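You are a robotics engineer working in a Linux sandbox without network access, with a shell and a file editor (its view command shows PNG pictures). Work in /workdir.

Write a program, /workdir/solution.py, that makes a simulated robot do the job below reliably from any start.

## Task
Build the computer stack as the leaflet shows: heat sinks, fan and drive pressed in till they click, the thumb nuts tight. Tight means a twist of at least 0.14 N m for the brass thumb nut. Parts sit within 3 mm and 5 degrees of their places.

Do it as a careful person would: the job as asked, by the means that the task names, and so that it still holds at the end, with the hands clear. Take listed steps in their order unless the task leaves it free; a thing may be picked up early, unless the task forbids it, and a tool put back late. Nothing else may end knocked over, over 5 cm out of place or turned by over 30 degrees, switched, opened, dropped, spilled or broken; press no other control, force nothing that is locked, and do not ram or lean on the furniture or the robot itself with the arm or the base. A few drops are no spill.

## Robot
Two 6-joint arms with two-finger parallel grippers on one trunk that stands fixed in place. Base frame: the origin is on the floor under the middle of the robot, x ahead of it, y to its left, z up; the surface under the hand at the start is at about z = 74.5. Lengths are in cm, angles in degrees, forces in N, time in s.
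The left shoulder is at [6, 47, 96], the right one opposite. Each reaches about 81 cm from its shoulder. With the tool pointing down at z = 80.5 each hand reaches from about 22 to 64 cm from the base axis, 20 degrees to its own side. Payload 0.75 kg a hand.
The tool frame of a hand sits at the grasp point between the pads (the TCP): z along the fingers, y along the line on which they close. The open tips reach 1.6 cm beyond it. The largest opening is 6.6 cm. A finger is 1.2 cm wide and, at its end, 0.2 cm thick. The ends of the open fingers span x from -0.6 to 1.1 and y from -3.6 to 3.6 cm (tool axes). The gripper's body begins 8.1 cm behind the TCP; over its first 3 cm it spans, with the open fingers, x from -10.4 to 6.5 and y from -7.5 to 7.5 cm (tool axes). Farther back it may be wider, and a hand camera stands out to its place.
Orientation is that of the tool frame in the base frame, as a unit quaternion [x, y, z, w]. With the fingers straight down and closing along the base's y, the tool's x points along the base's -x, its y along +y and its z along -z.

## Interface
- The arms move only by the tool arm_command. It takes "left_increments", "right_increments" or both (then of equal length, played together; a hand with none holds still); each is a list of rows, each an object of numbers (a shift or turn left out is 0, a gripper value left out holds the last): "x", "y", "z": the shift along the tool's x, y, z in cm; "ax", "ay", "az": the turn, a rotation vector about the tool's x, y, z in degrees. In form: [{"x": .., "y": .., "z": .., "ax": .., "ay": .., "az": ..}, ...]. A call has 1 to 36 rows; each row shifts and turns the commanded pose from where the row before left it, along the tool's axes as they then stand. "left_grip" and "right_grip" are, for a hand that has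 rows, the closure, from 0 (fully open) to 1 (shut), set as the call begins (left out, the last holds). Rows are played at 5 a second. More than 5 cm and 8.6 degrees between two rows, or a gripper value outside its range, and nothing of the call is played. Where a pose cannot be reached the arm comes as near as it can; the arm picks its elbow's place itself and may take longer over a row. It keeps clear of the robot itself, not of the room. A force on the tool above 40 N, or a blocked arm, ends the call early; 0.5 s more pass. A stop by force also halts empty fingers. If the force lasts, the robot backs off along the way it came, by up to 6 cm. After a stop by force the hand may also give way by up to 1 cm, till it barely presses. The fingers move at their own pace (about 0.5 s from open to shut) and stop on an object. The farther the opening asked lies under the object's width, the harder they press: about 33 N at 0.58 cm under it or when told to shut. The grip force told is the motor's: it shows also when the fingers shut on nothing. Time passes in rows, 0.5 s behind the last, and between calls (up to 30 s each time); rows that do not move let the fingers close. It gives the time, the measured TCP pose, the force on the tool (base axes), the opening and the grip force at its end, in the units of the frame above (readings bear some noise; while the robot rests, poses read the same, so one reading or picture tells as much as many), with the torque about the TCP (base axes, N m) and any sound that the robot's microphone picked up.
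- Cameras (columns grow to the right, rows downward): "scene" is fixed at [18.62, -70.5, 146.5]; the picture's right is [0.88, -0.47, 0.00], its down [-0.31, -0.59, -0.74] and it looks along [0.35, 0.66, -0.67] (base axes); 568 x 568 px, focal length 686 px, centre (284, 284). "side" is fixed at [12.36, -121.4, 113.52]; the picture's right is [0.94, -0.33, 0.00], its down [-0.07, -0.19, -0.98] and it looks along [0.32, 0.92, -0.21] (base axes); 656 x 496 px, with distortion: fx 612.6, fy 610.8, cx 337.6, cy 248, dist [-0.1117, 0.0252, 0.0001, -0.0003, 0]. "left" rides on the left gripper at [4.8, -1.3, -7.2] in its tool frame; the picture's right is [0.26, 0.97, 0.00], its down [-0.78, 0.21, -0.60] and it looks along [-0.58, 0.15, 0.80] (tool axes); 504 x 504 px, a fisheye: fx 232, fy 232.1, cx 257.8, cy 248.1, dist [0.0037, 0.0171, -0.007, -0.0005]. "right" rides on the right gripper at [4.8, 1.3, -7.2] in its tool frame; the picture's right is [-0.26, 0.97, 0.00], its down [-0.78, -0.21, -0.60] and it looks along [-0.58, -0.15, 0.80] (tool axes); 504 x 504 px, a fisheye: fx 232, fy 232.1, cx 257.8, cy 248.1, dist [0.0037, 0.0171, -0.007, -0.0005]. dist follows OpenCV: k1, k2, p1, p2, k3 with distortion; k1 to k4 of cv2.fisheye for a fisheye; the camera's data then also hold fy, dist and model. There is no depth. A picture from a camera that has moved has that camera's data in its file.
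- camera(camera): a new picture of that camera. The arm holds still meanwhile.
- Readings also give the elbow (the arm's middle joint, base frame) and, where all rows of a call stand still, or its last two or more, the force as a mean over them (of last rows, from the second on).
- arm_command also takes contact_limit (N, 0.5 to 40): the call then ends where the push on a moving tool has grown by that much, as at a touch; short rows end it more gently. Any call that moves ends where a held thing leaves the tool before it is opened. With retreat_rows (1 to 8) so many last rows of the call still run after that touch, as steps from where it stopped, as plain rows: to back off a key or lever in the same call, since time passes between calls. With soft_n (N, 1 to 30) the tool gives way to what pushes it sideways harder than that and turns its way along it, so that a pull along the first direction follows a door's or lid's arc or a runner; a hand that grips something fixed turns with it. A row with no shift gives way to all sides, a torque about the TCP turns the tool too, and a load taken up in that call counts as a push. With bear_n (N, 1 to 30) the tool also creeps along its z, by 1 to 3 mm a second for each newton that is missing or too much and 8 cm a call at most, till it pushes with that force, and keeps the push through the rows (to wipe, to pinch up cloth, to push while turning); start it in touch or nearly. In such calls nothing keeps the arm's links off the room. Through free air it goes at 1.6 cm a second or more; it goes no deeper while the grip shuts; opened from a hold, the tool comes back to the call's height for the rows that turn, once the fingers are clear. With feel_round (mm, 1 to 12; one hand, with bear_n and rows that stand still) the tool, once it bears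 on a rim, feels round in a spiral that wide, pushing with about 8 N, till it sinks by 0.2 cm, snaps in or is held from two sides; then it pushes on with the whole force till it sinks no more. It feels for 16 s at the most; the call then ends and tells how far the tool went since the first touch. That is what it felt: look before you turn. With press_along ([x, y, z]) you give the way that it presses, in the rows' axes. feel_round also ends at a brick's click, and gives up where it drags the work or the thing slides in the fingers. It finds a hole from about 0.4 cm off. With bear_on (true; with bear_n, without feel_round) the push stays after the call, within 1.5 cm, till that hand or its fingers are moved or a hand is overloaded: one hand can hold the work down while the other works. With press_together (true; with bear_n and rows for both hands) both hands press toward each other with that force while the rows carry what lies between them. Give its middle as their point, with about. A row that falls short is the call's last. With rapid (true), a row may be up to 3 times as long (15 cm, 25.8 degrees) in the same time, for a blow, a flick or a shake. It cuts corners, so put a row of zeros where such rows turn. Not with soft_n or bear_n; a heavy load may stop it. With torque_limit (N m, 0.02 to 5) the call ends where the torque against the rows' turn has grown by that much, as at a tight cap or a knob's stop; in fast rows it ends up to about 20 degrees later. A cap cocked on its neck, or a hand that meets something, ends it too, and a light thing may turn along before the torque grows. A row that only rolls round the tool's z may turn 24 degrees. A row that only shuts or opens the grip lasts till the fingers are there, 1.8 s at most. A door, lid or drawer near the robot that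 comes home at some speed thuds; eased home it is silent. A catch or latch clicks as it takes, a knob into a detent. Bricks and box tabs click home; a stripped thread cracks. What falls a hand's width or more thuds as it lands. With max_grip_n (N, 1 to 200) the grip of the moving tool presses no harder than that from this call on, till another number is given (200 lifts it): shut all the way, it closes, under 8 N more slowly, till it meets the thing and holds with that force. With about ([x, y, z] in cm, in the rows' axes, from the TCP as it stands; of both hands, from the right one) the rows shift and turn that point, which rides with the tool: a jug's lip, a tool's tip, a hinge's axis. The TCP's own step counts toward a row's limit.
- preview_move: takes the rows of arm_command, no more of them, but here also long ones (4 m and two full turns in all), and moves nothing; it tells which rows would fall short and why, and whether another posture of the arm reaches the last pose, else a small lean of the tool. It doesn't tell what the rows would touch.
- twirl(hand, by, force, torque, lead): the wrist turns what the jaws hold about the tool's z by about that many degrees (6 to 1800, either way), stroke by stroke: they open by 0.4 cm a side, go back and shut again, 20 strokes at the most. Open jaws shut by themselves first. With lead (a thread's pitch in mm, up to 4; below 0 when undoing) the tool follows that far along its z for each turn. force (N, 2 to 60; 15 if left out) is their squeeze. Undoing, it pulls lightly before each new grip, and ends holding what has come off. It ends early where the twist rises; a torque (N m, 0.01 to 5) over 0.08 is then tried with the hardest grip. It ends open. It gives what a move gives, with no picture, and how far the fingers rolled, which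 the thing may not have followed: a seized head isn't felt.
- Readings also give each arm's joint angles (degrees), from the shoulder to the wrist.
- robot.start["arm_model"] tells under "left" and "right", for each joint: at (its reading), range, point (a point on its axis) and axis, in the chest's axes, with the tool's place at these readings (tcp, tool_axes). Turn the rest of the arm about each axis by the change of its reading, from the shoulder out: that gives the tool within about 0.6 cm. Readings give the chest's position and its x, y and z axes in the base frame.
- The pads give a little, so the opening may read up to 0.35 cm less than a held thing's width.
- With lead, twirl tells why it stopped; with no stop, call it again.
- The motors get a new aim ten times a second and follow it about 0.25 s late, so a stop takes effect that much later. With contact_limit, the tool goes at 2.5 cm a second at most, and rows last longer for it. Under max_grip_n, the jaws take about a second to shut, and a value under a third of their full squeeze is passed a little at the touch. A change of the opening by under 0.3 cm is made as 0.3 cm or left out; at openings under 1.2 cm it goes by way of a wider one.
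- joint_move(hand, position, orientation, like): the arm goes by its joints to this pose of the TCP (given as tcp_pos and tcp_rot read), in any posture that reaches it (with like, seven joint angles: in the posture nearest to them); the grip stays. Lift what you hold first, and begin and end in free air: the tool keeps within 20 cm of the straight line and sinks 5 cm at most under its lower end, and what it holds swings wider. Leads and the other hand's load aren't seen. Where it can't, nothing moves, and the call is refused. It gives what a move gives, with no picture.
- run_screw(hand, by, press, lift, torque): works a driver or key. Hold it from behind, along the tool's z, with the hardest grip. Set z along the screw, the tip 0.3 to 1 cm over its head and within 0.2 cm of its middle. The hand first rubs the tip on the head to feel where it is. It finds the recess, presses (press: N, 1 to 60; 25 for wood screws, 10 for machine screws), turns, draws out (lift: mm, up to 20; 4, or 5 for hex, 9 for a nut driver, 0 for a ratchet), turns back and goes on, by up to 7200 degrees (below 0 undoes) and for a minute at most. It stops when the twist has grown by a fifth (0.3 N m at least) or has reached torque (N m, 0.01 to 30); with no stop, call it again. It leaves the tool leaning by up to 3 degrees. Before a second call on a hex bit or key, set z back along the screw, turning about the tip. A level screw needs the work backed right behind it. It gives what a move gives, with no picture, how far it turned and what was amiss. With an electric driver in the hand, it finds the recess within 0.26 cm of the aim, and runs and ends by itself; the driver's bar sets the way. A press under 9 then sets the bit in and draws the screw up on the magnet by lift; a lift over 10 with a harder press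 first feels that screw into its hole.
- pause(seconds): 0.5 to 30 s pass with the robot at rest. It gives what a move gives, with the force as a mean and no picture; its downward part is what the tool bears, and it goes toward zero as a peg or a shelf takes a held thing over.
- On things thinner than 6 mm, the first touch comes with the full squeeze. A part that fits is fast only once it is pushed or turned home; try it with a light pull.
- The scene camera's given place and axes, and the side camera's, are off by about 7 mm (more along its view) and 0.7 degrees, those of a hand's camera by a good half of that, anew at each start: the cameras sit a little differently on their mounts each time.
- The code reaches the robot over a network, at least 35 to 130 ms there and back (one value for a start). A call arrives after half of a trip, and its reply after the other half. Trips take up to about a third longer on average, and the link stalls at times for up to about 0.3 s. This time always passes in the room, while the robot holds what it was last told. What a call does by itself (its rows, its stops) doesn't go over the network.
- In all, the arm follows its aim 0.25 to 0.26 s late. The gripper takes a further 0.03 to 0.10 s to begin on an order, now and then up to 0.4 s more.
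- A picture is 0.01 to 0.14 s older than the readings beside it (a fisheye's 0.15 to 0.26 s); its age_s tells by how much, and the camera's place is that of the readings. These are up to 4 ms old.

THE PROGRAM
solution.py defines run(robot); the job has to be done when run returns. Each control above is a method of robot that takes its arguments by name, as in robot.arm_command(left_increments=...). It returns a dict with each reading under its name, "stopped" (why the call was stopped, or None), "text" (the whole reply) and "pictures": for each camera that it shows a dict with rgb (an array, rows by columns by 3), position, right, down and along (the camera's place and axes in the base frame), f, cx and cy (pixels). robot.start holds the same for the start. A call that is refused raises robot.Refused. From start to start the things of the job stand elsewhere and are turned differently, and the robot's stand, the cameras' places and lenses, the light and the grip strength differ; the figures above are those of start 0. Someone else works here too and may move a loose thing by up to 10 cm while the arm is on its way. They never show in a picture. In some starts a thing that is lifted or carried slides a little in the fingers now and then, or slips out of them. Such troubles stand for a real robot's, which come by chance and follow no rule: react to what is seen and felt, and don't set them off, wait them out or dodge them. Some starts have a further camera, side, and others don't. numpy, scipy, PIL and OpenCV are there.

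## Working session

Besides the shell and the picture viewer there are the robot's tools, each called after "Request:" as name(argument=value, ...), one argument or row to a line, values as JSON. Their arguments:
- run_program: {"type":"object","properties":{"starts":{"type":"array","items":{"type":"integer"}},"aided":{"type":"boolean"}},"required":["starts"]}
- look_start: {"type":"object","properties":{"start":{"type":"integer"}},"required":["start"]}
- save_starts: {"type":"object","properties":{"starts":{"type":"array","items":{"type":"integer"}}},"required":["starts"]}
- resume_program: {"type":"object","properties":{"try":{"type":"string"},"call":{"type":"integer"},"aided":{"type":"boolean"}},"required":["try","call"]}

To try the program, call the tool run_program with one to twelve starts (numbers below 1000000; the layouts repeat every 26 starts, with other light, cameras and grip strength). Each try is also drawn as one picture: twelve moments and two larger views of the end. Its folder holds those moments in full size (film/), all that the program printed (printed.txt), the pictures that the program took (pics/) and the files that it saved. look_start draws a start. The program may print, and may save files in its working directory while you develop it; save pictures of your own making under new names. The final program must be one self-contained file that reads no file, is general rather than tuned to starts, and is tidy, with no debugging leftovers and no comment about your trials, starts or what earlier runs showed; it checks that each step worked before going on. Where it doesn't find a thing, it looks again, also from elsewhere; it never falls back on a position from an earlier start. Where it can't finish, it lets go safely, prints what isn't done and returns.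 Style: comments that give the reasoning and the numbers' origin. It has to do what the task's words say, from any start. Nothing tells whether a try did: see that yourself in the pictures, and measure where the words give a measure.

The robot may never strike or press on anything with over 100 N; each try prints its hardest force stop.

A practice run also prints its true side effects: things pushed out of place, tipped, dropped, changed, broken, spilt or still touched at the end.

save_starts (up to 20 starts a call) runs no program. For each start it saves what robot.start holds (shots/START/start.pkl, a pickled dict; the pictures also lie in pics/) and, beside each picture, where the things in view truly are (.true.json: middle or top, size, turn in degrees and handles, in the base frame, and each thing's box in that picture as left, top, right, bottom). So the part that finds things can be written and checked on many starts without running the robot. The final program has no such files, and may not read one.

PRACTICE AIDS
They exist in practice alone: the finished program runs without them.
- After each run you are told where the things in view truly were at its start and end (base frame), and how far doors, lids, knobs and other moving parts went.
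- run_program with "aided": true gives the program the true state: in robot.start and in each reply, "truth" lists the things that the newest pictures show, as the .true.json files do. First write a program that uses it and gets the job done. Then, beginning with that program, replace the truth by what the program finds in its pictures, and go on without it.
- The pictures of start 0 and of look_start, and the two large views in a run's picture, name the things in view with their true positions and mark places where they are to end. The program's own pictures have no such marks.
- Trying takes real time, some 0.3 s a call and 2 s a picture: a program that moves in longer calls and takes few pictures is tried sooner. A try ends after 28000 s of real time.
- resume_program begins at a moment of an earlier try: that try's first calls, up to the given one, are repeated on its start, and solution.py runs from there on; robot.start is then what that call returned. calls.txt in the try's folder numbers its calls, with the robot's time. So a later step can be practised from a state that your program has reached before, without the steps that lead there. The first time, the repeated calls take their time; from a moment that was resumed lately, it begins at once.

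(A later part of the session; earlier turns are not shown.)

```bash
cd /workdir && cat src/i_hands.py
```

```text
# ---------------------------------------------------------------------------
# Looking, taking and setting down
# ---------------------------------------------------------------------------

# Places of the TCP from which the cameras see all of the work place past the fingers:
# x, y and the lean. At 21.5 cm over the table a picture covers 28 x 55 cm.
LOOKOUTS = {
    "left": [(35, 10, 0), (35, 37, 0), (45, 34, 0), (55, 36, 10), (55, 12, 16), (44, 10, 0)],
    "right": [(35, -8, 0), (35, -26, 0), (45, -22, 0), (55, -25, 14), (53, -8, 18)]}
LOOKOUT_HEIGHT = 96.0
PARKING = {"left": (24, 44, 100), "right": (24, -38, 100)}


class Hands:
    """The two arms, working one at a time in the scene."""

    def __init__(self, robot):
        self.link = Link(robot)
        self.arms = [Arm(self.link, hand) for hand in ("left", "right")]
        self.builder, self.active = self.arms[0], None
        self.scene = Scene(self.arms)
        self.rounds = 0
        self.hints = {}   # for a kind, the place round which a missing one should be sought

    def wake(self):
        """Finds where each camera sits by its own fingers, against the bare table."""
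        for arm in self.arms:
            arm.synchronise()
            self.park(arm)
        for arm in self.arms[::-1]:
            self.take_turn(arm)
            for x, y, lean in LOOKOUTS[arm.hand]:
                self.travel(arm, pose(tool_rotation(0, lean), (x, y, LOOKOUT_HEIGHT)))
                fit = Fit(Picture(self.link.shot(arm.hand)), finger_model(arm.opening),
                          inverse(arm.mount), spread(0.45, 0.3)).search()
                NOTE("track", "fingers", fit, True)  #DEV
                if fit.support > 0.6:
                    arm.mount = inverse(fit.pose)
                    break

    def park(self, arm):
        self.travel(arm, pose(DOWN, PARKING[arm.hand]))

    def take_turn(self, arm):
        if self.active not in (arm, None):
            self.park(self.active)
        self.active = arm

    def look(self, arm):
        return View(arm, self.link.shot(arm.hand))

    def look_at(self, place, yaw=0, height=13, beyond=2):
        """A view of a place from above, with the hand turned by yaw from its usual way."""
        arm = self.builder
        if length((place - arm.shoulder)[:2]) > UPRIGHT_REACH + 6:
            arm = min(self.arms, key=lambda arm: length(place - arm.shoulder))
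        yaw += heading(place - arm.shoulder)
        self.take_turn(arm)
        self.travel(arm, pose(tool_rotation(yaw), (*place[:2], TABLE + height)
                              + about_z(yaw) @ (beyond, 0, 0)), FULL_OPENING)
        return self.look(arm)

    def search(self, place, wanted):
        """Looks round a place from up to three sides, for as long as something is wanted.

        The views slant by 22 degrees, because straight below the camera brass glares white.
        """
        for yaw in (0, 110, -110):
            if wanted():
                self.scene.update(self.look_at(place, yaw, height=17, beyond=-5), search=True)

    def survey(self):
        """Looks over the whole work place, each time from slightly different places."""
        aside = about_z(137 * self.rounds) @ (3.0 * (self.rounds > 0), 0, 0)
        self.rounds += 1
        scene, views = self.scene, []
        for arm in sorted(self.arms, key=lambda arm: arm is not self.active):
            self.take_turn(arm)
            for x, y, lean in LOOKOUTS[arm.hand]:
                place = np.minimum((x, y, LOOKOUT_HEIGHT) + aside, (55, 99, 99))
                self.travel(arm, pose(tool_rotation(0, lean), place), FULL_OPENING)
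                views.append(self.look(arm))
        scene.take_in(views)
        for patch in scene.floor.patches():
            self.search(patch, lambda: at_cells(scene.floor.heights, patch) > 0
                        and any(map(scene.lacks, SMALL_PARTS)))

    def follow_hints(self):
        """Searches round the places where things have gone missing."""
        if self.scene.frame_is_lost():
            self.hints[FRAME] = self.scene.frame_was
        while self.hints:
            kind, place = self.hints.popitem()
            self.search(place, lambda: self.scene.lacks(kind))

    def find(self, kind):
        """A loose thing of this kind, the one that is taken most easily."""
        def effort(thing):
            grasp = best_grasp(self.scene, thing) if kind.count > 1 else None
            return 10 * (thing.misses + thing.setbacks) + (grasp.cost if grasp else 100)

        self.follow_hints()
        for _ in range(3):
            things = [thing for thing in self.scene.all_of(kind) if thing.misses < 2]
            if things:
                return min(things, key=effort)
            self.survey()
        raise Trouble(f"no {kind.name} can be seen")

    def travel(self, arm, target, opening=None):
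        """Goes up as far as needed, across and down. A load is kept, and carried low."""
        start, opening = arm.tool, None if arm.load else opening
        if self.scene.floor is None:
            height = LOOKOUT_HEIGHT - 1
        else:
            obstacles = Obstacles(self.scene)
            points = np.vstack([hand_points(arm.opening), hand_points(opening or arm.opening),
                                load_points(arm.load)])
            # A spacer that someone has moved, or a frame gone missing, may stand anywhere.
            unseen = (FRAME if self.scene.lacks(FRAME) else LONG_SPACER).size[2] + 0.5
            tools = [start] + [arm.forward(joints)[0] for _, joints
                               in arm.path(arm.joints, arm.within_reach(target), 1.5)]
            height = max(max(obstacles.safe_height(tool, points),
                             TABLE + unseen - (points @ tool[2, :3]).min()) for tool in tools)
        stops = [at_height(where, height) for where in (start, target)
                 if where[2, 3] < height - 0.2]
        if opening and opening > arm.opening + 0.3 and start[2, 3] < height - 0.2:
            self.go(arm, stops.pop(0))
        self.go(arm, *stops, target, opening=opening)

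    def go(self, arm, *targets, **how):
        """A move that must neither be stopped nor lose the load."""
        done = arm.move(*targets, **how)
        if arm.load and arm.opening < arm.load.width - 0.5:
            kind, arm.load = arm.load.kind, None
            self.hints[kind] = arm.tool[:3, 3]
            self.recover(arm)
            raise Trouble(f"the {kind.name} slipped out of the fingers")
        if not done:
            self.recover(arm)
            raise Trouble("the arm was stopped")

    def recover(self, arm):
        """Rises straight up after a stop."""
        arm.move(shift(z=max(87 - arm.tool[2, 3], 1)) @ arm.tool, step=2.0, learn=0)
        arm.synchronise()

    def settle(self, arm, target, tolerance):
        """Comes down to a target in free air until the tool stands closely over it."""
        corners = np.vstack([(PAD_X, 0, TIP), load_points(arm.load)])
        for tries, above in enumerate((0.3, 0, 0, 0, 0)):
            self.go(arm, shift(z=above) @ target, step=1.0, learn=0.6)
            misses = apply(arm.tool, corners) - apply(target, corners)
            if not above and np.linalg.norm(misses[:, :2], axis=1).max() < tolerance:
                break
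        NOTE("settle", tries, np.linalg.norm(misses[:, :2], axis=1).max(), misses[0])  #DEV

    def plan_grasp(self, thing, keep_out, place=None, near=None):
        """The best grasp. Where there is none, a neighbour that is in the way is moved first."""
        scene = self.scene
        grasp = best_grasp(scene, thing, keep_out, near=near, place=place)
        if grasp:
            return grasp
        thing.setbacks += 1
        for other in sorted(scene.all_of(MAIN, *SMALL_PARTS),
                            key=lambda other: length(other.middle - thing.middle))[:5]:
            freed = other is not thing and best_grasp(scene, thing, but=[other], place=place)
            if freed and best_grasp(scene, other):
                self.relay(other, keep_out | lane(freed))
                raise Trouble(f"the {other.kind.name} was in the way")
        raise Trouble(f"the {thing.kind.name} can't be reached")

    def approach(self, thing, keep_out, place):
        """Hovers over a thing and looks at it closely. Returns the grasp."""
        scene = self.scene
        if thing.kind in SMALL_PARTS:
            # Only views from several sides tell whether it stands on the table or higher.
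            self.search(thing.middle, lambda: thing in scene.map.things
                        and scene.map.height_doubt(thing) > 0.1)
        grasp = self.plan_grasp(thing, keep_out, place)
        for _ in range(3):
            arm, planned = grasp.arm, grasp.tool
            self.take_turn(arm)
            hover = Obstacles(scene).safe_height(planned, hand_points(FULL_OPENING))
            self.travel(arm, at_height(planned, max(hover, planned[2, 3] + 3)), FULL_OPENING)
            if not scene.confirm(self.look(arm), thing):
                self.hints[thing.kind] = thing.middle
                raise Trouble(f"the {thing.kind.name} isn't where it was")
            # The same grasp is kept if it is nearly as good, as it was just measured in it.
            grasp = self.plan_grasp(thing, keep_out, place, near=planned)
            if grasp.arm is arm and turn_between(planned, grasp.tool) < 20:
                return grasp
        raise Trouble(f"no grasp of the {thing.kind.name} holds good on a closer look")

    def pick(self, thing, keep_out=NOWHERE, place=None):
        """Takes a thing and lifts it clear. Returns the arm that holds it."""
        grasp, kind = self.approach(thing, keep_out, place), thing.kind
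        arm, up = grasp.arm, thing.pose[:3, 2] if kind is MAIN else UP
        thing.tried.append(grasp.tool)
        NOTE("grasp", arm.hand, kind.name, thing.middle, grasp.cost, angle_between(grasp.tool[:3, 2], -UP))  #DEV
        if kind in (ADDON, PANEL):
            self.settle(arm, shift(z=0.4 + BOARD - GRIP_HEIGHT[kind]) @ grasp.tool, 0.1)
        else:
            top = 1.0 if thing.lying else kind.size[2] - GRIP_HEIGHT[kind]
            over = shift(*up * (top + 0.4)) @ grasp.tool
            self.go(arm, at_height(over, arm.tool[2, 3]), opening=grasp.opening, learn=0.6)
            self.go(arm, over, step=1.5, learn=0.6)
        # Friction may hold the arm 0.6 cm short. If it stays high, a finger stands on the thing.
        for lower in (0, 0.2, 0.4):
            self.go(arm, shift(z=-lower) @ grasp.tool, step=0.6, learn=0)
            down = arm.tool[2, 3] - grasp.tool[2, 3] < 0.2
            if down:
                break
        before = arm.tool  #DEV
        if down:
            arm.grip(0)
        NOTE("closed", arm.opening, grasp.width, to_twist(inverse(before) @ arm.tool), down)  #DEV
        if not (down and 0.5 * grasp.width < arm.opening < grasp.width + 0.5):
            arm.grip(grasp.opening)
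            thing.setbacks += 1
            self.recover(arm)
            raise Trouble(f"the fingers missed the {kind.name}")
        self.scene.map.remove(thing)
        arm.load = Load(thing, inverse(arm.tool) @ thing.pose, arm.opening)
        self.go(arm, shift(z=2.5) @ grasp.tool, step=1.2, learn=0)
        arm.load.inspect(self.look(arm))
        if kind is MAIN:
            # It may have been leaning on a part, and hiding it.
            self.hints |= {other: thing.middle for other in SMALL_PARTS if self.scene.lacks(other)}
        return arm

    def release(self, arm, opening, rise):
        """Takes the load off the arm's springs, opens the fingers and rises."""
        arm.move(arm.tool, learn=0)
        arm.load, where = None, arm.tool
        arm.grip(min(opening, FULL_OPENING))
        arm.move(shift(z=rise) @ where, step=1.5, learn=0)

    def resting_place(self, arm, keep_out):
        """The best place for the held thing, or None if it has to go back where it came from."""
        if self.scene.frame_is_lost():
            self.follow_hints()
            self.take_turn(arm)
        # A long board couldn't be taken by its edges again from the bare table.
        if arm.load.kind in (ADDON, PANEL):
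            return None
        return best_resting_place(self.scene, arm, keep_out) or best_resting_place(self.scene, arm)

    def set_down(self, arm, keep_out=NOWHERE):
        """Sets the held thing on free table where the building arm can take it."""
        scene, load, seen = self.scene, arm.load, None
        self.take_turn(arm)
        for _ in range(3):
            spot = self.resting_place(arm, keep_out)
            tool = spot.tool if spot else load.origin.pose @ inverse(load.pose)
            place = tool @ load.pose
            if seen is not None and length((place - seen)[:3, 3]) < 3:
                break
            self.travel(arm, shift(z=3.6) @ tool)
            view, seen = self.look(arm), place
            load.inspect(view)
            scene.update(view, search=True, reach=24)
        NOTE("rest", arm.hand, load.kind.name, place[:3, 3], spot and spot.cost)  #DEV
        self.travel(arm, shift(z=3.6) @ tool)
        self.go(arm, shift(z=0.6) @ tool, step=1.5, learn=0.6)
        self.go(arm, shift(z=-0.05) @ tool, step=0.3, learn=0)
        if arm.tool[2, 3] > tool[2, 3] + 0.5:
            scene.floor.block(place[:3, 3])
            self.recover(arm)
            raise Trouble(f"the {load.kind.name} doesn't come down on the table")
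        moved = (arm.tool @ load.pose - place)[:3, 3]
        self.release(arm, arm.opening + PLAY, 3.5)
        if spot:
            scene.map.add(Thing(load.kind, load.model, shift(*moved[:2]) @ place),
                          spread([0.4, 0.4, 0.02], [0.2, 0.2, 6]))
        else:
            scene.map.add(load.origin, spread([0.4, 0.4, 0.1], [1, 1, 4]))

    def relay(self, thing, keep_out):
        self.set_down(self.pick(thing, keep_out), keep_out)
        if thing.kind is MAIN:
            # Only now does it show what the board was resting on.
            self.scene.update(self.look_at(thing.middle), search=True)
```

```bash
cd /workdir && cat src/g_scene.py
```

```text
# ---------------------------------------------------------------------------
# The scene: the table's top and the things on it
# ---------------------------------------------------------------------------

CELL = 0.25
GRID = np.dstack([*np.meshgrid(np.arange(16, 92, CELL), np.arange(-56, 72, CELL))])
NOWHERE = np.zeros(GRID.shape[:2], bool)
NUDGE = spread([0.6, 0.6, 0.02], [0.1, 0.1, 5])


def cells(points):
    return (np.asarray(points)[..., :2] - GRID[0, 0]) / CELL


def at_cells(layer, points):
    index = np.clip(np.rint(cells(points)), 0, np.array(layer.shape[1::-1]) - 1).astype(int)
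    return layer[index[..., 1], index[..., 0]]


def raise_heights(heights, model, where):
    """Enters a model's solids into a layer of heights above the table."""
    for corners in model.corners():
        corners = apply(where, corners)
        first = np.maximum(np.floor(cells(corners).min(0)), 0).astype(int)
        last = np.ceil(cells(corners).max(0)).astype(int) + 1
        window = heights[first[1]:max(last[1], 0), first[0]:max(last[0], 0)]
        if window.size:
            inside = fill_hull(np.zeros(window.shape, np.uint8), cells(corners) - first)
            np.maximum(window, inside * (corners[:, 2].max() - TABLE), out=window)
    return heights


def footprint(thing):
    return raise_heights(np.zeros(NOWHERE.shape, np.float32), thing.model, thing.pose) > 0


class Floor:
    """Where the table is bare, how far this work place reaches and what else stands on it."""

    def __init__(self, views, things):
        bare, white, yellow = np.zeros((3, *GRID.shape[:2]), bool)
        for overhead in map(Overhead, views):
            bare |= self.on_grid(overhead, overhead.bare)
            white |= self.on_grid(overhead, overhead.grey & (overhead.value > 1.2))
            yellow |= self.on_grid(overhead, overhead.classes["warm"])
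        leaflet = self._leaflet(bare, white)
        # Yellow tape bounds the work place. It ends 2.5 cm short of the table's edge.
        pieces = ndimage.label(opened(bare & ~yellow & (leaflet == 0), 1.6 / CELL))[0]
        before_robot = pieces[np.abs(GRID - (38, 5)).max(-1) < 12]
        own = np.isin(pieces, before_robot[before_robot > 0])
        own = fill_hull(np.zeros(own.shape, np.uint8), cells(GRID[own])) > 0
        self.top = fill_hull(np.zeros(own.shape, np.uint8), cells(GRID[pieces > 0])) > 0
        self.top &= ~grown(~self.top, 0.5 / CELL)
        self.station = grown(own, 3.5 / CELL) & (leaflet < 1)
        for thing in things:
            if thing.on_table:
                bare |= grown(footprint(thing), 1.0 / CELL)
        # Whatever else covers the table is the rack or the peg plate, 1.5 cm high at most.
        covered = opened(~np.where(own, bare, closed(bare | yellow, 0.75 / CELL)), 0.3 / CELL)
        # The robot keeps its hands off its stand, up to x = 18.5 and 9.8 cm over the table.
        stand = 9.8 * (GRID[..., 0] < 18.5)
        self.own, self.heights = own, np.max([1.5 * covered, leaflet, stand], 0).astype(np.float32)

    def clear(self, area):
        """Frees an area that has turned out to hold nothing but things of the map."""
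        self.heights[area & (self.heights == 1.5)] = 0

    def block(self, place):
        """Enters something unknown that has been felt at a place."""
        near = np.linalg.norm(GRID - place[:2], axis=-1) < 1.5
        self.heights[near] = np.maximum(self.heights[near], 1.6)

    def patches(self):
        """The middles of covered areas that have the size of a small part."""
        labels, count = ndimage.label((self.heights > 0) & self.station)
        areas = [GRID[labels == label] for label in range(1, count + 1)]
        return [np.r_[area.mean(0), TABLE] for area in areas if 1 < len(area) * CELL ** 2 < 30]

    @staticmethod
    def on_grid(overhead, layer):
        source = overhead.pixels(np.dstack([GRID, np.full(GRID.shape[:2], TABLE)]))
        return cv2.remap(layer.astype(np.uint8), source.astype(np.float32), None,
                         cv2.INTER_NEAREST) > 0

    @staticmethod
    def _leaflet(bare, white):
        """The heights of the leaflet: 42 cm wide and 28 high, rising at up to 70 degrees.

        Its foot is the line with bare table before it and white paper behind it.
        """
        offsets = np.dstack([*np.meshgrid(*[np.arange(-92, 93) * CELL] * 2)])
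        best = (-np.inf,)
        for yaw in np.arange(-40, 41, 2.5):
            depth, across = (offsets @ about_z(yaw)[:2, :2]).transpose(2, 0, 1)
            before, behind = ((np.abs(across) < 21) & (np.abs(depth - middle) < 0.75)
                              for middle in (-0.75, 0.75))
            score = sum(cv2.filter2D(layer.astype(np.float32), -1, kernel.astype(np.float32),
                                     borderType=cv2.BORDER_CONSTANT)
                        for layer, kernel in ((bare, before - 1.0 * behind), (white, behind)))
            score[GRID[..., 0] < 45] = 0
            best = max(best, (score.max(), yaw, score.argmax()))
        _, yaw, cell = best
        depth, across = ((GRID - GRID.reshape(-1, 2)[cell]) @ about_z(yaw)[:2, :2]).T
        return (np.clip(2.7 * (depth + 0.3), 0, 28) * (np.abs(across) < 23)).T


class Scene:
    """Keeps the map up to date from the views."""

    def __init__(self, arms):
        self.map, self.floor = Map(arms), None
        self.models = {kind: kind.model for kind in KINDS}
        self.frame_was = None   # its middle, as it was last known
        self.set_built(0)

    def set_built(self, count):
        """Takes the parts of so many steps into the frame's model."""
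        self.built, self.models[FRAME] = count, frame_model()
        self.loose = {kind: kind.count for kind in KINDS}
        for kind, place, _ in STEPS[:count]:
            self.models[FRAME].include(kind.model, *place)
            self.loose[kind] -= 1
        for frame in self.all_of(FRAME):
            frame.model = self.models[FRAME]

    def all_of(self, *kinds):
        return [thing for thing in self.map.things if thing.kind in kinds]

    def lacks(self, kind):
        """Whether a loose thing of this kind isn't on the map."""
        return sum(not thing.misses for thing in self.all_of(kind)) < self.loose[kind]

    def frame_is_lost(self):
        return self.frame_was is not None and self.lacks(FRAME)

    def covers(self, view, place, radius, but=None):
        """The things that may hide some of a ball from the camera."""
        eye = view.camera[:3, 3]
        found = [(view.load.model, view.tool @ view.load.pose)] if view.load else []
        for thing in self.map.things:
            share = np.clip((thing.middle - eye) @ unit(place - eye), 0, length(place - eye))
            gap = length(eye + share * unit(place - eye) - thing.middle)
            if thing is not but and gap < radius + thing.radius:
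                found.append((thing.model, thing.pose))
        return found

    def track(self, view, thing):
        """Finds a known thing again. Returns None if too little of it can show in the view."""
        covers = self.covers(view, thing.middle, thing.radius, thing)
        # The boards have 0.45 mm of play on the posts, which passes for a tilt of the frame.
        play = spread(0, [0.3, 0.3, 0]) * (thing.kind is FRAME and self.built > 0)
        fit = self.map.fit(view, thing, covers, play)
        sighting = fit.sighting()[0]
        if sighting.weights.sum() < min(0.5 * sighting.whole, 70):
            return None
        fit.search()
        found = fit.support > (0.35 if thing.kind is NUT else 0.42) and fit.surprise < 16
        if not found or fit.support < 0.6:
            # It may have been nudged, which mustn't be taken for an error of the arm.
            wider = self.map.fit(view, thing, covers, play + NUDGE).search()
            if wider.support > (fit.support + 0.1 if found else 0.55) and (
                    wider.surprise < (40 if thing.kind is FRAME else 16)):
                self.map.loosen(thing, NUDGE)
                fit, found = wider, True
                NOTE("nudged", thing.kind.name, fit, fit.twist)  #DEV
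        NOTE("track", thing.kind.name, fit, found)  #DEV
        if found:
            self.map.accept(view, thing, fit)
        thing.misses = 0 if found else thing.misses + 1
        return found

    def update(self, view, search=False, reach=40):
        """Tracks the things in view, the large first, as they correct the camera's pose best.

        If one is missing, or on request, the view is searched for things not on the map.
        """
        eye = view.camera[:3, 3]
        for frame in self.all_of(FRAME):
            self.frame_was = frame.middle
        for thing in sorted(self.map.things, key=lambda thing: -thing.radius):
            if length(thing.middle - eye) < reach and self.track(view, thing) is False:
                search = True
        if search:
            self.discover(view)

    def confirm(self, view, thing):
        """Whether a close view shows the thing about where the map has it."""
        thing.misses += 1
        self.update(view, reach=max(24, length(thing.middle - view.camera[:3, 3]) + 1))
        return not thing.misses and thing in self.map.things

    def _forget(self, overhead):
        """A missed thing stays an obstacle until its place is seen bare or it is found anew."""
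        for thing in [thing for thing in self.map.things if thing.misses]:
            shape = overhead.silhouette(thing.model, thing.pose)
            if not self.lacks(thing.kind) or (
                    np.count_nonzero(overhead.bare & shape) > 0.75 * np.count_nonzero(shape)):
                self.map.remove(thing)

    def discover(self, view):
        """Adds the things to the map that the view shows and the map lacks."""
        overhead = Overhead(view, self.floor)
        hidden = np.zeros_like(overhead.free)
        for thing in self.map.things:
            if not thing.misses:
                hidden |= overhead.silhouette(thing.model, thing.pose)
        if view.load:
            hidden |= overhead.silhouette(view.load.model, view.tool @ view.load.pose)
        for kind in KINDS:
            if not self.loose[kind] or (kind.count == 1 and not self.lacks(kind)):
                continue
            for blob in overhead.blobs(kind, grown(hidden, 0.2 * overhead.scale)):
                place = overhead.places(blob.hull.mean(0), 1.0)
                if not at_cells(self.floor.station, place):
                    continue
                visible = overhead.free & ~hidden
                fit = recognise(kind, self.models[kind], blob, visible)
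                if fit is None:
                    continue
                where = overhead.camera @ fit.pose
                overlap = blob.overlap(kind.model, where, visible)
                NOTE("new", kind.name, fit, overlap, blob.hue, where[:3, 3])  #DEV
                # Shadows that pass for parts reach about 0.55 in support and 0.65 in overlap.
                if fit.support < (max(0.5, 1.35 - overlap) if kind in SMALL_PARTS else 0.55):
                    continue
                hidden |= overhead.silhouette(fit.model, where)
                if fit.expected > 0.7 * fit.sighting()[0].whole:
                    self._enter(view, overhead, kind, fit)
                    if kind.count == 1:
                        break
        self._forget(overhead)
        self.floor.clear(Floor.on_grid(overhead, overhead.bare))

    def _enter(self, view, overhead, kind, fit):
        """Puts a newly found thing on the map, resting as it must."""
        where, eye = view.camera @ fit.pose, view.camera[:3, 3]
        shape = overhead.silhouette(kind.model, overhead.camera @ fit.pose)
        foot = overhead.pixels((overhead.camera @ fit.pose)[:3, 3])
        ring = cv2.circle(np.zeros(shape.shape, np.uint8), np.rint(foot).astype(int).tolist(),
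                          round((length(kind.size[:2]) / 2 + 0.8) * overhead.scale), 1, -1) > 0
        ring &= overhead.free & ~grown(shape, 0.5 * overhead.scale)
        share = np.count_nonzero(overhead.bare & ring) / max(ring.sum(), 1)
        NOTE("ring", kind.name, share)  #DEV
        thing = Thing(kind, fit.model, where)
        if kind is MAIN:
            doubt = spread([3, 3, 1], 15)
        else:
            # The height that it rests on, and how sure that is. With little bare table round its
            # foot, a part may stand on the peg plate (0.6 cm high) or just beside it.
            level, unsure = (RACK, 0.4) if kind in BOARDS else (0, 0.02) if (
                kind is FRAME or share > 0.7) else (0.6, 0.2) if share < 0.05 else (0.3, 0.3)
            level += kind.size[0 if thing.lying else 2] / 2
            ray = thing.middle - eye
            axis = unit(where[:3, 2] * (1, 1, 0)) if thing.lying else UP
            thing.pose = pose(swing(where[:3, 2], axis) @ where[:3, :3],
                              eye + ray * (TABLE + level - eye[2]) / ray[2]
                              - axis * kind.size[2] / 2)
            tilt = 1.5 if kind in BOARDS else 0.2
            doubt = spread([3, 3, unsure], [tilt, tilt, 15])
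        for lost in [lost for lost in self.map.things if lost.misses]:
            if (lost.kind is kind or lost.kind in SMALL_PARTS) and (
                    length(lost.middle - thing.middle) < 1.5):
                self.map.remove(lost)
        self.map.add(thing, doubt)
        again = self.map.fit(view, thing)
        again.twist = to_twist(inverse(again.guess) @ fit.pose)
        self.map.accept(view, thing, again.refine())
        if thing.on_table:
            self.floor.clear(grown(footprint(thing), 1.0 / CELL))

    def take_in(self, views):
        """Maps the table and everything on it from a round of views."""
        self.floor = Floor(views, [])
        for view in views:
            self.update(view, search=True)
            view.picture.gradients.clear()
        # The things have shown how the arms err, so the floor now comes out truer.
        self.floor = Floor(views, self.map.things)
        for thing in list(self.map.things):
            if not at_cells(self.floor.station, thing.middle):
                self.map.remove(thing)
```

```bash
cd /workdir && cat src/f_finder.py src/e_map.py
```

```text
# ---------------------------------------------------------------------------
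# Finding things that are not on the map yet
# ---------------------------------------------------------------------------

RACK = 1.2   # the height on which the long boards wait


def disc(radius):
    size = 2 * max(round(radius), 1) + 1
    return cv2.getStructuringElement(cv2.MORPH_ELLIPSE, (size, size))


def grown(mask, radius):
    return cv2.dilate(mask.astype(np.uint8), disc(radius)) > 0


def closed(mask, radius):
    return cv2.morphologyEx(mask.astype(np.uint8), cv2.MORPH_CLOSE, disc(radius)) > 0


def opened(mask, radius):
    return cv2.morphologyEx(mask.astype(np.uint8), cv2.MORPH_OPEN, disc(radius)) > 0


def fill_hull(image, pixels, value=1):
    hull = cv2.convexHull(np.clip(pixels, -5000, 5000).astype(np.float32))
    cv2.fillConvexPoly(image, np.rint(hull * 16).astype(np.int32), value, shift=4)
    return image


class Overhead:
    """A view redrawn as a camera in its place would see it looking straight down.

    Columns run along the base's x and rows along its y. The pixels are sorted
    into classes by their colour relative to the grey table's.
    """

    HALF, FOCAL = 300, 210.0   # to 55 degrees from the vertical, about as fine as the fisheye

    def __init__(self, view, floor=None):
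        self.view, self.camera = view, view.camera
        self.eye = self.camera[:3, 3]
        self.scale = self.FOCAL / (self.eye[2] - TABLE)
        grid = np.indices((2 * self.HALF,) * 2, np.float32)[::-1].transpose(1, 2, 0)
        rays = np.dstack([grid - self.HALF, np.full(grid.shape[:2], -self.FOCAL, np.float32)])
        source = view.picture.project(rays @ self.camera[:3, :3].astype(np.float32))
        self.free = view.picture.is_free(source)
        ground = self.places(grid, 0)
        rgb = view.picture.colours(source).clip(1, 255)
        if view.arm.tint is None:
            # The middle of the table's near side, where the first picture is taken.
            middle = np.abs(ground[..., :2] - (36, 5)).max(-1) < 12
            view.arm.tint = np.median(rgb[self.free & middle], 0)
        hue, saturation, value = cv2.split(cv2.cvtColor(rgb / view.arm.tint, cv2.COLOR_RGB2HSV))
        self.hue = wrap(hue)
        self.grey = self.free & (saturation < 0.13)
        # The white leaflet, which stands beyond x = 56, mustn't set the measure of brightness.
        table = self.grey & (ground[..., 0] < 56)
        self.value = value = value / np.median(value[table | ~table.any()])
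        # Shadows are wide and soft, so darkness is judged against a median over 14 cm.
        coarse = (np.where(self.free, value, 1)[::5, ::5].clip(0, 1.1) * 200).astype(np.uint8)
        around = cv2.resize(cv2.medianBlur(coarse, min(2 * int(1.4 * self.scale) + 1, 61)),
                            value.shape) / 200
        coloured = self.free & (saturation > 0.27) & (saturation * value > 0.12)
        self.classes = {name: coloured & (self.hue > low) & (self.hue <= high)
                        for name, low, high in (("warm", 12, 72), ("red", -18, 12),
                                                ("blue", -170, -125), ("purple", -110, -35))}
        self.classes["dark"] = self.free & (value < 0.62 * around) & ~coloured
        if floor:
            # It is also dark beyond the table's edge.
            self.classes["dark"] &= at_cells(floor.top, ground)
        self.slope = np.dstack([cv2.Sobel(np.log(value + 0.15), -1, *order, scale=1 / 8)
                                for order in ((1, 0), (0, 1))]) * opened(self.free, 2)[..., None]
        self.steepness = np.linalg.norm(self.slope, axis=-1)
        self.classes["striped"] = self._striped() & ~coloured
        self.bare = self._bare()

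    def pixels(self, points):
        below = np.maximum(self.eye[2] - points[..., 2:], 1)
        return self.HALF + self.FOCAL * (points[..., :2] - self.eye[:2]) / below

    def places(self, pixels, height):
        """Where the pixels' rays meet a level above the table."""
        flat = (pixels - self.HALF) / self.FOCAL * (self.eye[2] - TABLE - height) + self.eye[:2]
        return np.concatenate([flat, np.full_like(flat[..., :1], TABLE + height)], -1)

    def _striped(self):
        """Fields of parallel lines, such as the panel's slots."""
        x, y = (self.slope / (self.steepness[..., None] + 0.02)).transpose(2, 0, 1)
        xx, xy, yy = (cv2.GaussianBlur(product, (0, 0), 0.35 * self.scale)
                      for product in (x * x, x * y, y * y))
        aligned = np.hypot(xx - yy, 2 * xy)
        return opened((aligned > 0.6 * (xx + yy)) & (aligned > 0.2), 1.1 * self.scale)

    def _bare(self):
        """Large even areas of the table's colour.

        The white peg plate is too bright for it, or in a shadow, brighter than the table beside it.
        """
        even = self.grey & (cv2.blur(self.steepness, (3, 3)) < 0.035)
        _, labels, stats, _ = cv2.connectedComponentsWithStats(opened(even, 1).astype(np.uint8))
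        sizes, bare = stats[1:, cv2.CC_STAT_AREA], np.zeros_like(even)
        square = np.ones((int(3 * self.scale),) * 2, np.uint8)
        for label in 1 + np.argsort(-sizes)[:np.count_nonzero(sizes > 40 * self.scale ** 2)]:
            area = labels == label
            inner, outer = (mask & (cv2.dilate(other.astype(np.uint8), square) > 0)
                            for mask, other in ((area, bare), (bare, area)))
            stands_out = inner.any() and outer.any() and (
                np.median(self.value[inner]) > 1.14 * np.median(self.value[outer]))
            if 0.5 < np.median(self.value[area]) < 1.2 and not stands_out:
                bare |= area
        return bare

    def silhouette(self, model, where):
        image = np.zeros(self.free.shape, np.uint8)
        for corners in model.corners():
            fill_hull(image, self.pixels(apply(where, corners)))
        return image > 0

    def blobs(self, kind, hidden):
        """The patches of a kind's class, closed over the gaps that fins and sockets leave."""
        gap = 0.6 if kind in (MAIN, ADDON) else 0.25
        mask = opened(closed(self.classes[kind.colour] & ~hidden, gap * self.scale), 1)
        count, labels, stats, _ = cv2.connectedComponentsWithStats(mask.astype(np.uint8))
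        return [Blob(self, labels == label) for label in range(1, count)
                if stats[label, cv2.CC_STAT_AREA] > 0.8 * self.scale ** 2]


class Blob:
    """A patch of one class in an overhead view."""

    def __init__(self, overhead, mask):
        self.overhead, self.mask = overhead, mask
        self.pixels = cv2.findNonZero(mask.astype(np.uint8))[:, 0].astype(np.float32)
        self.hue = np.median(overhead.hue[mask])
        self.hull = cv2.convexHull(self.pixels)[:, 0]
        self.area = cv2.contourArea(self.hull) / overhead.scale ** 2

    def rectangle(self, height):
        """The middle, heading, length and width of the rectangle round it on a level."""
        flat = self.overhead.places(self.hull, height)[:, :2].astype(np.float32)
        middle, sides, angle = cv2.minAreaRect(flat)
        return (np.r_[middle, TABLE + height], angle + 90 * (sides[1] > sides[0]),
                max(sides), min(sides))

    def overlap(self, model, where, visible):
        """Shared over joint area of its hull and a model's visible silhouette."""
        shape = self.overhead.silhouette(model, where)
        own = fill_hull(np.zeros(shape.shape, np.uint8), self.hull) > 0
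        if np.count_nonzero(shape & visible) < 0.7 * np.count_nonzero(shape):
            return 0.0
        return np.count_nonzero(shape & own & visible) / np.count_nonzero((shape | own) & visible)


def frame_guesses(blob):
    """The orange stripe is 13.2 x 0.7 cm; the plate lies to either side of it."""
    middle, yaw, long, wide = blob.rectangle(PLATE_TOP)
    if not (8 < long < 16 and wide < 3):
        return []
    # Brass studs may widen the blob, but most of its pixels are the stripe's.
    along = pose(about_z(yaw), middle)
    across = apply(inverse(along), blob.overhead.places(blob.pixels, PLATE_TOP))[:, 1]
    return [along @ pose(about_z(flip), (0, np.median(across), 0)) @ shift(0, 3.645, -PLATE_TOP)
            for flip in (0, 180)]


def board_guesses(kind, blob):
    """The purple board shows whole, the panel by its field of slots (7.3 x 3.3 cm)."""
    middle, yaw, long, wide = blob.rectangle(RACK)
    longs, wides = ((9, 15), (4.5, 8)) if kind is ADDON else ((5, 14), (2.2, 7.5))
    if not (longs[0] < long < longs[1] and wides[0] < wide < wides[1]):
        return []
    return [pose(about_z(yaw + flip), middle) for flip in range(0, kind.period, 180)]


def main_guesses(blob, tilt):
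    """The main board may lean on something, and may form one blob with a dark neighbour."""
    level = max(0.6, 3.3 * np.sin(tilt * DEG))
    middle, yaw, long, wide = blob.rectangle(level + 0.3)
    if not (6.5 < long < 16 and 3.8 < wide < 12):
        return []
    return [pose(about_z(yaw + spin) @ turn(about_z(way) @ (tilt * DEG, 0, 0)), middle - 0.3 * UP)
            for spin in range(0, 360, 18) for way in range(0, 360, 45 if tilt else 360)]


def part_guesses(kind, blob, visible, lying):
    """The resting pose whose silhouette covers the blob best, if it does so well."""
    width, depth, height = kind.size
    if not 0.5 * width * depth < blob.area < 1.4 * (width + 0.3) * (depth + 1.5 * height):
        return []
    rests = [(about_z(yaw), height / 2) for yaw in range(0, max(kind.period, 1), 10)]
    if lying:
        rests = [(about_z(yaw) @ turn((0, np.pi / 2, 0)), width / 2) for yaw in range(0, 180, 15)]
    moments = cv2.moments(blob.hull)
    centre = np.array([moments["m10"], moments["m01"]]) / moments["m00"]
    guesses = [pose(rotation, blob.overhead.places(centre, level)) @ shift(z=-height / 2)
               for rotation, level in rests]
    overlaps = np.array([blob.overlap(kind.model, guess, visible) for guess in guesses])
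    return [guesses[overlaps.argmax()]] if overlaps.max() > 0.55 else []


def best_fit(overhead, model, guesses, doubt):
    """The best fit from among some guesses, or None."""
    to_camera = inverse(overhead.camera)
    fits = [Fit(overhead.view.picture, model, to_camera @ guess, in_own_axes(doubt, guess))
            for guess in guesses]
    if len(fits) > 6:
        fits = sorted(fits, key=lambda fit: -fit.candidates(1)[0][0])[:6]
    return max((fit.search() for fit in fits), key=lambda fit: fit.merit, default=None)


def recognise(kind, model, blob, visible):
    """The best fit of a kind to a blob, or None."""
    if not kind.hues[0] <= blob.hue <= kind.hues[1]:
        return None
    if kind is FRAME:
        rounds, doubt = [frame_guesses(blob)], spread([1.0, 0.3, 0.5], [3, 3, 2])
    elif kind is MAIN:
        rounds, doubt = [main_guesses(blob, tilt) for tilt in (0, 15, 30)], spread(0.6, [6, 6, 4])
    elif kind in BOARDS:
        rounds, doubt = [board_guesses(kind, blob)], spread([0.8, 0.4, 0.6], [3, 3, 4])
    else:
        rounds = (part_guesses(kind, blob, visible, lying)
                  for lying in range(1 + (not kind.period)))
        doubt = spread(0.25, [2.5, 2.5, 7])
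    # The likelier poses come first, and a later one has to fit clearly better.
    best = None
    for guesses in rounds:
        fit = best_fit(blob.overhead, model, guesses, doubt)
        if fit and (best is None or fit.support > best.support + 0.1):
            best = fit
        if best and best.support > 0.62:
            break
    return best
# ---------------------------------------------------------------------------
# The map: where the things are and how the arms err, in one Kalman filter
# ---------------------------------------------------------------------------

# How far the joints' readings may be off, from the shoulder to the wrist. The task gives
# 2 to 6 degrees at the fingertips; fits show that the two rolling joints bring most of it.
OFFSET_DOUBT = np.array([1.5, 0.4, 0.4, 3.0, 0.8, 3.0]) * DEG


class View:
    """A picture from a hand's camera, with the fingers marked as hiding the room."""

    def __init__(self, arm, shot):
        self.arm, self.read_joints = arm, arm.joints - arm.offsets
        self.load = arm.load
        self.picture = picture = Picture(shot)
        to_camera, shares = inverse(arm.mount), np.linspace(0, 1, 5)[:, None]
        for hull in finger_hulls(arm.opening):
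            points = hull[:, None, None] + (hull[None, :, None] - hull[:, None, None]) * shares
            pixels = picture.project(apply(to_camera, points.reshape(-1, 3)))
            picture.cover(cv2.convexHull(pixels.astype(np.float32))[:, 0], margin=2)
        # The gripper's body fills the picture from 72 degrees off the fingers' direction.
        picture.free[picture.all_rays() @ arm.mount[2, :3] < 0.3] = 0

    @property
    def tool(self):
        return self.arm.forward(self.read_joints + self.arm.offsets)[0]

    @property
    def camera(self):
        return self.tool @ self.arm.mount

    def pixels(self, points):
        return self.picture.project(apply(inverse(self.camera), points))


class Thing:
    """The frame or a loose part, with its true pose in the base frame."""

    def __init__(self, kind, model, where):
        self.kind, self.model, self.pose = kind, model, where
        self.radius = length(kind.size) / 2
        self.misses = self.setbacks = 0   # views that didn't show it; failed tries to take it
        self.tried = []                   # the tool's poses in those tries

    @property
    def middle(self):
        return apply(self.pose, self.kind.size[2] / 2 * UP)

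    @property
    def lying(self):
        return abs(self.pose[2, 2]) < 0.6

    @property
    def on_table(self):
        """Whether it rests on the table itself rather than on the peg plate or the rack."""
        return self.middle[2] - self.kind.size[0 if self.lying else 2] / 2 < TABLE + 0.3


class Load:
    """A thing in the fingers, with its pose in the tool's axes."""

    def __init__(self, thing, where, width):
        self.kind, self.model, self.width = thing.kind, thing.model, width
        kind = self.kind
        # Either end of a tube may be its top.
        upend = np.eye(4)
        if kind in SPACERS and where[2, 2] > 0:
            upend = pose(np.diag([1, -1, -1]), kind.size[2] * UP)
        where = where @ upend
        self.origin = Thing(kind, self.model, thing.pose @ upend)   # as it lay
        # The closing fingers square the part and bring it to their middle.
        face = np.abs(where[1, :3]).argmax()
        across = where[:3, face] * np.sign(where[1, face])
        if not kind.period and face < 2:
            across = unit((0, 1, 0) - where[1, 2] * where[:3, 2])
        held = apply(where, (-0.95, -2.1, 1.0) if kind is MAIN else kind.size[2] / 2 * UP)
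        square = pose(swing(across, (0, 1, 0)))
        self.pose = shift(held[0], 0, held[2]) @ square @ shift(*-held) @ where

    @property
    def lean(self):
        return angle_between(self.pose[:3, 2], -UP)

    @property
    def sits_well(self):
        """Whether it can be built in as it is held. A nut must lie on the wrist's axis."""
        if self.kind is NUT:
            return self.lean < 4 and abs(self.pose[0, 3]) < 0.25
        return self.lean < (35 if self.kind in BOARDS else 9)

    def inspect(self, view):
        """Measures how the thing sits in the fingers. It may have slid or turned there."""
        mount, best = view.arm.mount, None
        for doubt in (spread([0.08, 0.05, 0.07], [1.0, 1.5, 1.0]),
                      spread([0.3, 0.06, 0.3], [2, 6, 2]), spread([0.6, 0.08, 0.6], [3, 14, 3])):
            fit = Fit(view.picture, self.model, inverse(mount) @ self.pose,
                      in_own_axes(doubt, self.pose)).search()
            if best is None or fit.merit > best.merit + 0.08 * best.expected:
                best = fit
        NOTE("load", self.kind.name, best, to_twist(mount @ best.pose @ inverse(self.pose)), (mount @ best.pose)[:3, 3])  #DEV
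        if best.support > 0.33:
            self.pose = mount @ best.pose
        return best.support > 0.33


class Map:
    """Twelve unknowns for each arm (joint offsets, camera mount) and six for each thing."""

    def __init__(self, arms):
        self.arms, self.things = list(arms), []
        # The fingers fix the camera's mount to 0.2 mm at their tips, but less well its turn.
        own = block_diag(np.diag(OFFSET_DOUBT ** 2), spread(0.02, 0.25))
        self.covariance = block_diag(*[own] * len(self.arms))

    def _slot(self, thing):
        first = 12 * len(self.arms) + 6 * self.things.index(thing)
        return slice(first, first + 6)

    def add(self, thing, doubt):
        self.things.append(thing)
        self.covariance = block_diag(self.covariance, in_own_axes(doubt, thing.pose))
        return thing

    def remove(self, thing):
        slot = self._slot(thing)
        self.covariance = np.delete(np.delete(self.covariance, slot, 0), slot, 1)
        self.things.remove(thing)

    def loosen(self, thing, doubt):
        slot = self._slot(thing)
        self.covariance[slot, slot] += in_own_axes(doubt, thing.pose)

    def height_doubt(self, thing):
        up, slot = np.r_[thing.pose[2, :3], 0, 0, 0], self._slot(thing)
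        return np.sqrt(up @ self.covariance[slot, slot] @ up)

    def _slopes(self, view, thing):
        """How the thing's twist, as the camera sees it, depends on the unknowns."""
        tool, jacobian = view.arm.forward(view.read_joints + view.arm.offsets)
        causes = np.c_[jacobian, block_diag(tool[:3, :3], tool[:3, :3])]
        causes[:3] += np.cross(causes[3:].T, thing.pose[:3, 3] - tool[:3, 3]).T
        slopes = np.zeros((6, len(self.covariance)))
        first = 12 * self.arms.index(view.arm)
        slopes[:, first:first + 12] = -block_diag(*[thing.pose[:3, :3].T] * 2) @ causes
        slopes[:, self._slot(thing)] = np.eye(6)
        return slopes

    def fit(self, view, thing, covers=(), more=np.zeros((6, 6))):
        """A fit that is to search as widely as the map doubts the thing's pose, and more."""
        slopes, to_camera = self._slopes(view, thing), inverse(view.camera)
        # The calibrated arm still errs by 0.3 mm and 0.1 degrees from picture to picture.
        scatter = 0.03 + 0.1 * DEG * max(length(apply(to_camera, thing.middle)) - 10, 0)
        doubt = slopes @ self.covariance @ slopes.T + spread(scatter, 0.12)
        doubt += in_own_axes(more, thing.pose)
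        if thing.kind in SMALL_PARTS:
            # Blur changes a small part's apparent size, and so its distance, by some 3 percent.
            ray = inverse(to_camera @ thing.pose)[:3, 3]
            doubt[:3, :3] += 0.03 ** 2 * np.outer(ray, ray)
        covers = [(model, to_camera @ where) for model, where in covers]
        return Fit(view.picture, thing.model, to_camera @ thing.pose, doubt, covers)

    def accept(self, view, thing, fit):
        """Takes what the fit has learnt into all the unknowns."""
        gain = self.covariance @ self._slopes(view, thing).T @ fit.prior
        change = gain @ fit.twist
        self.covariance -= gain @ (fit.doubt - fit.covariance) @ gain.T
        self.covariance = (self.covariance + self.covariance.T) / 2
        for arm, part in zip(self.arms, change[:12 * len(self.arms)].reshape(-1, 12)):
            arm.offsets = arm.offsets + part[:6]
            arm.mount = squared_up(from_twist(part[6:]) @ arm.mount)
        for each in self.things:
            each.pose = squared_up(each.pose @ from_twist(change[self._slot(each)]))
```

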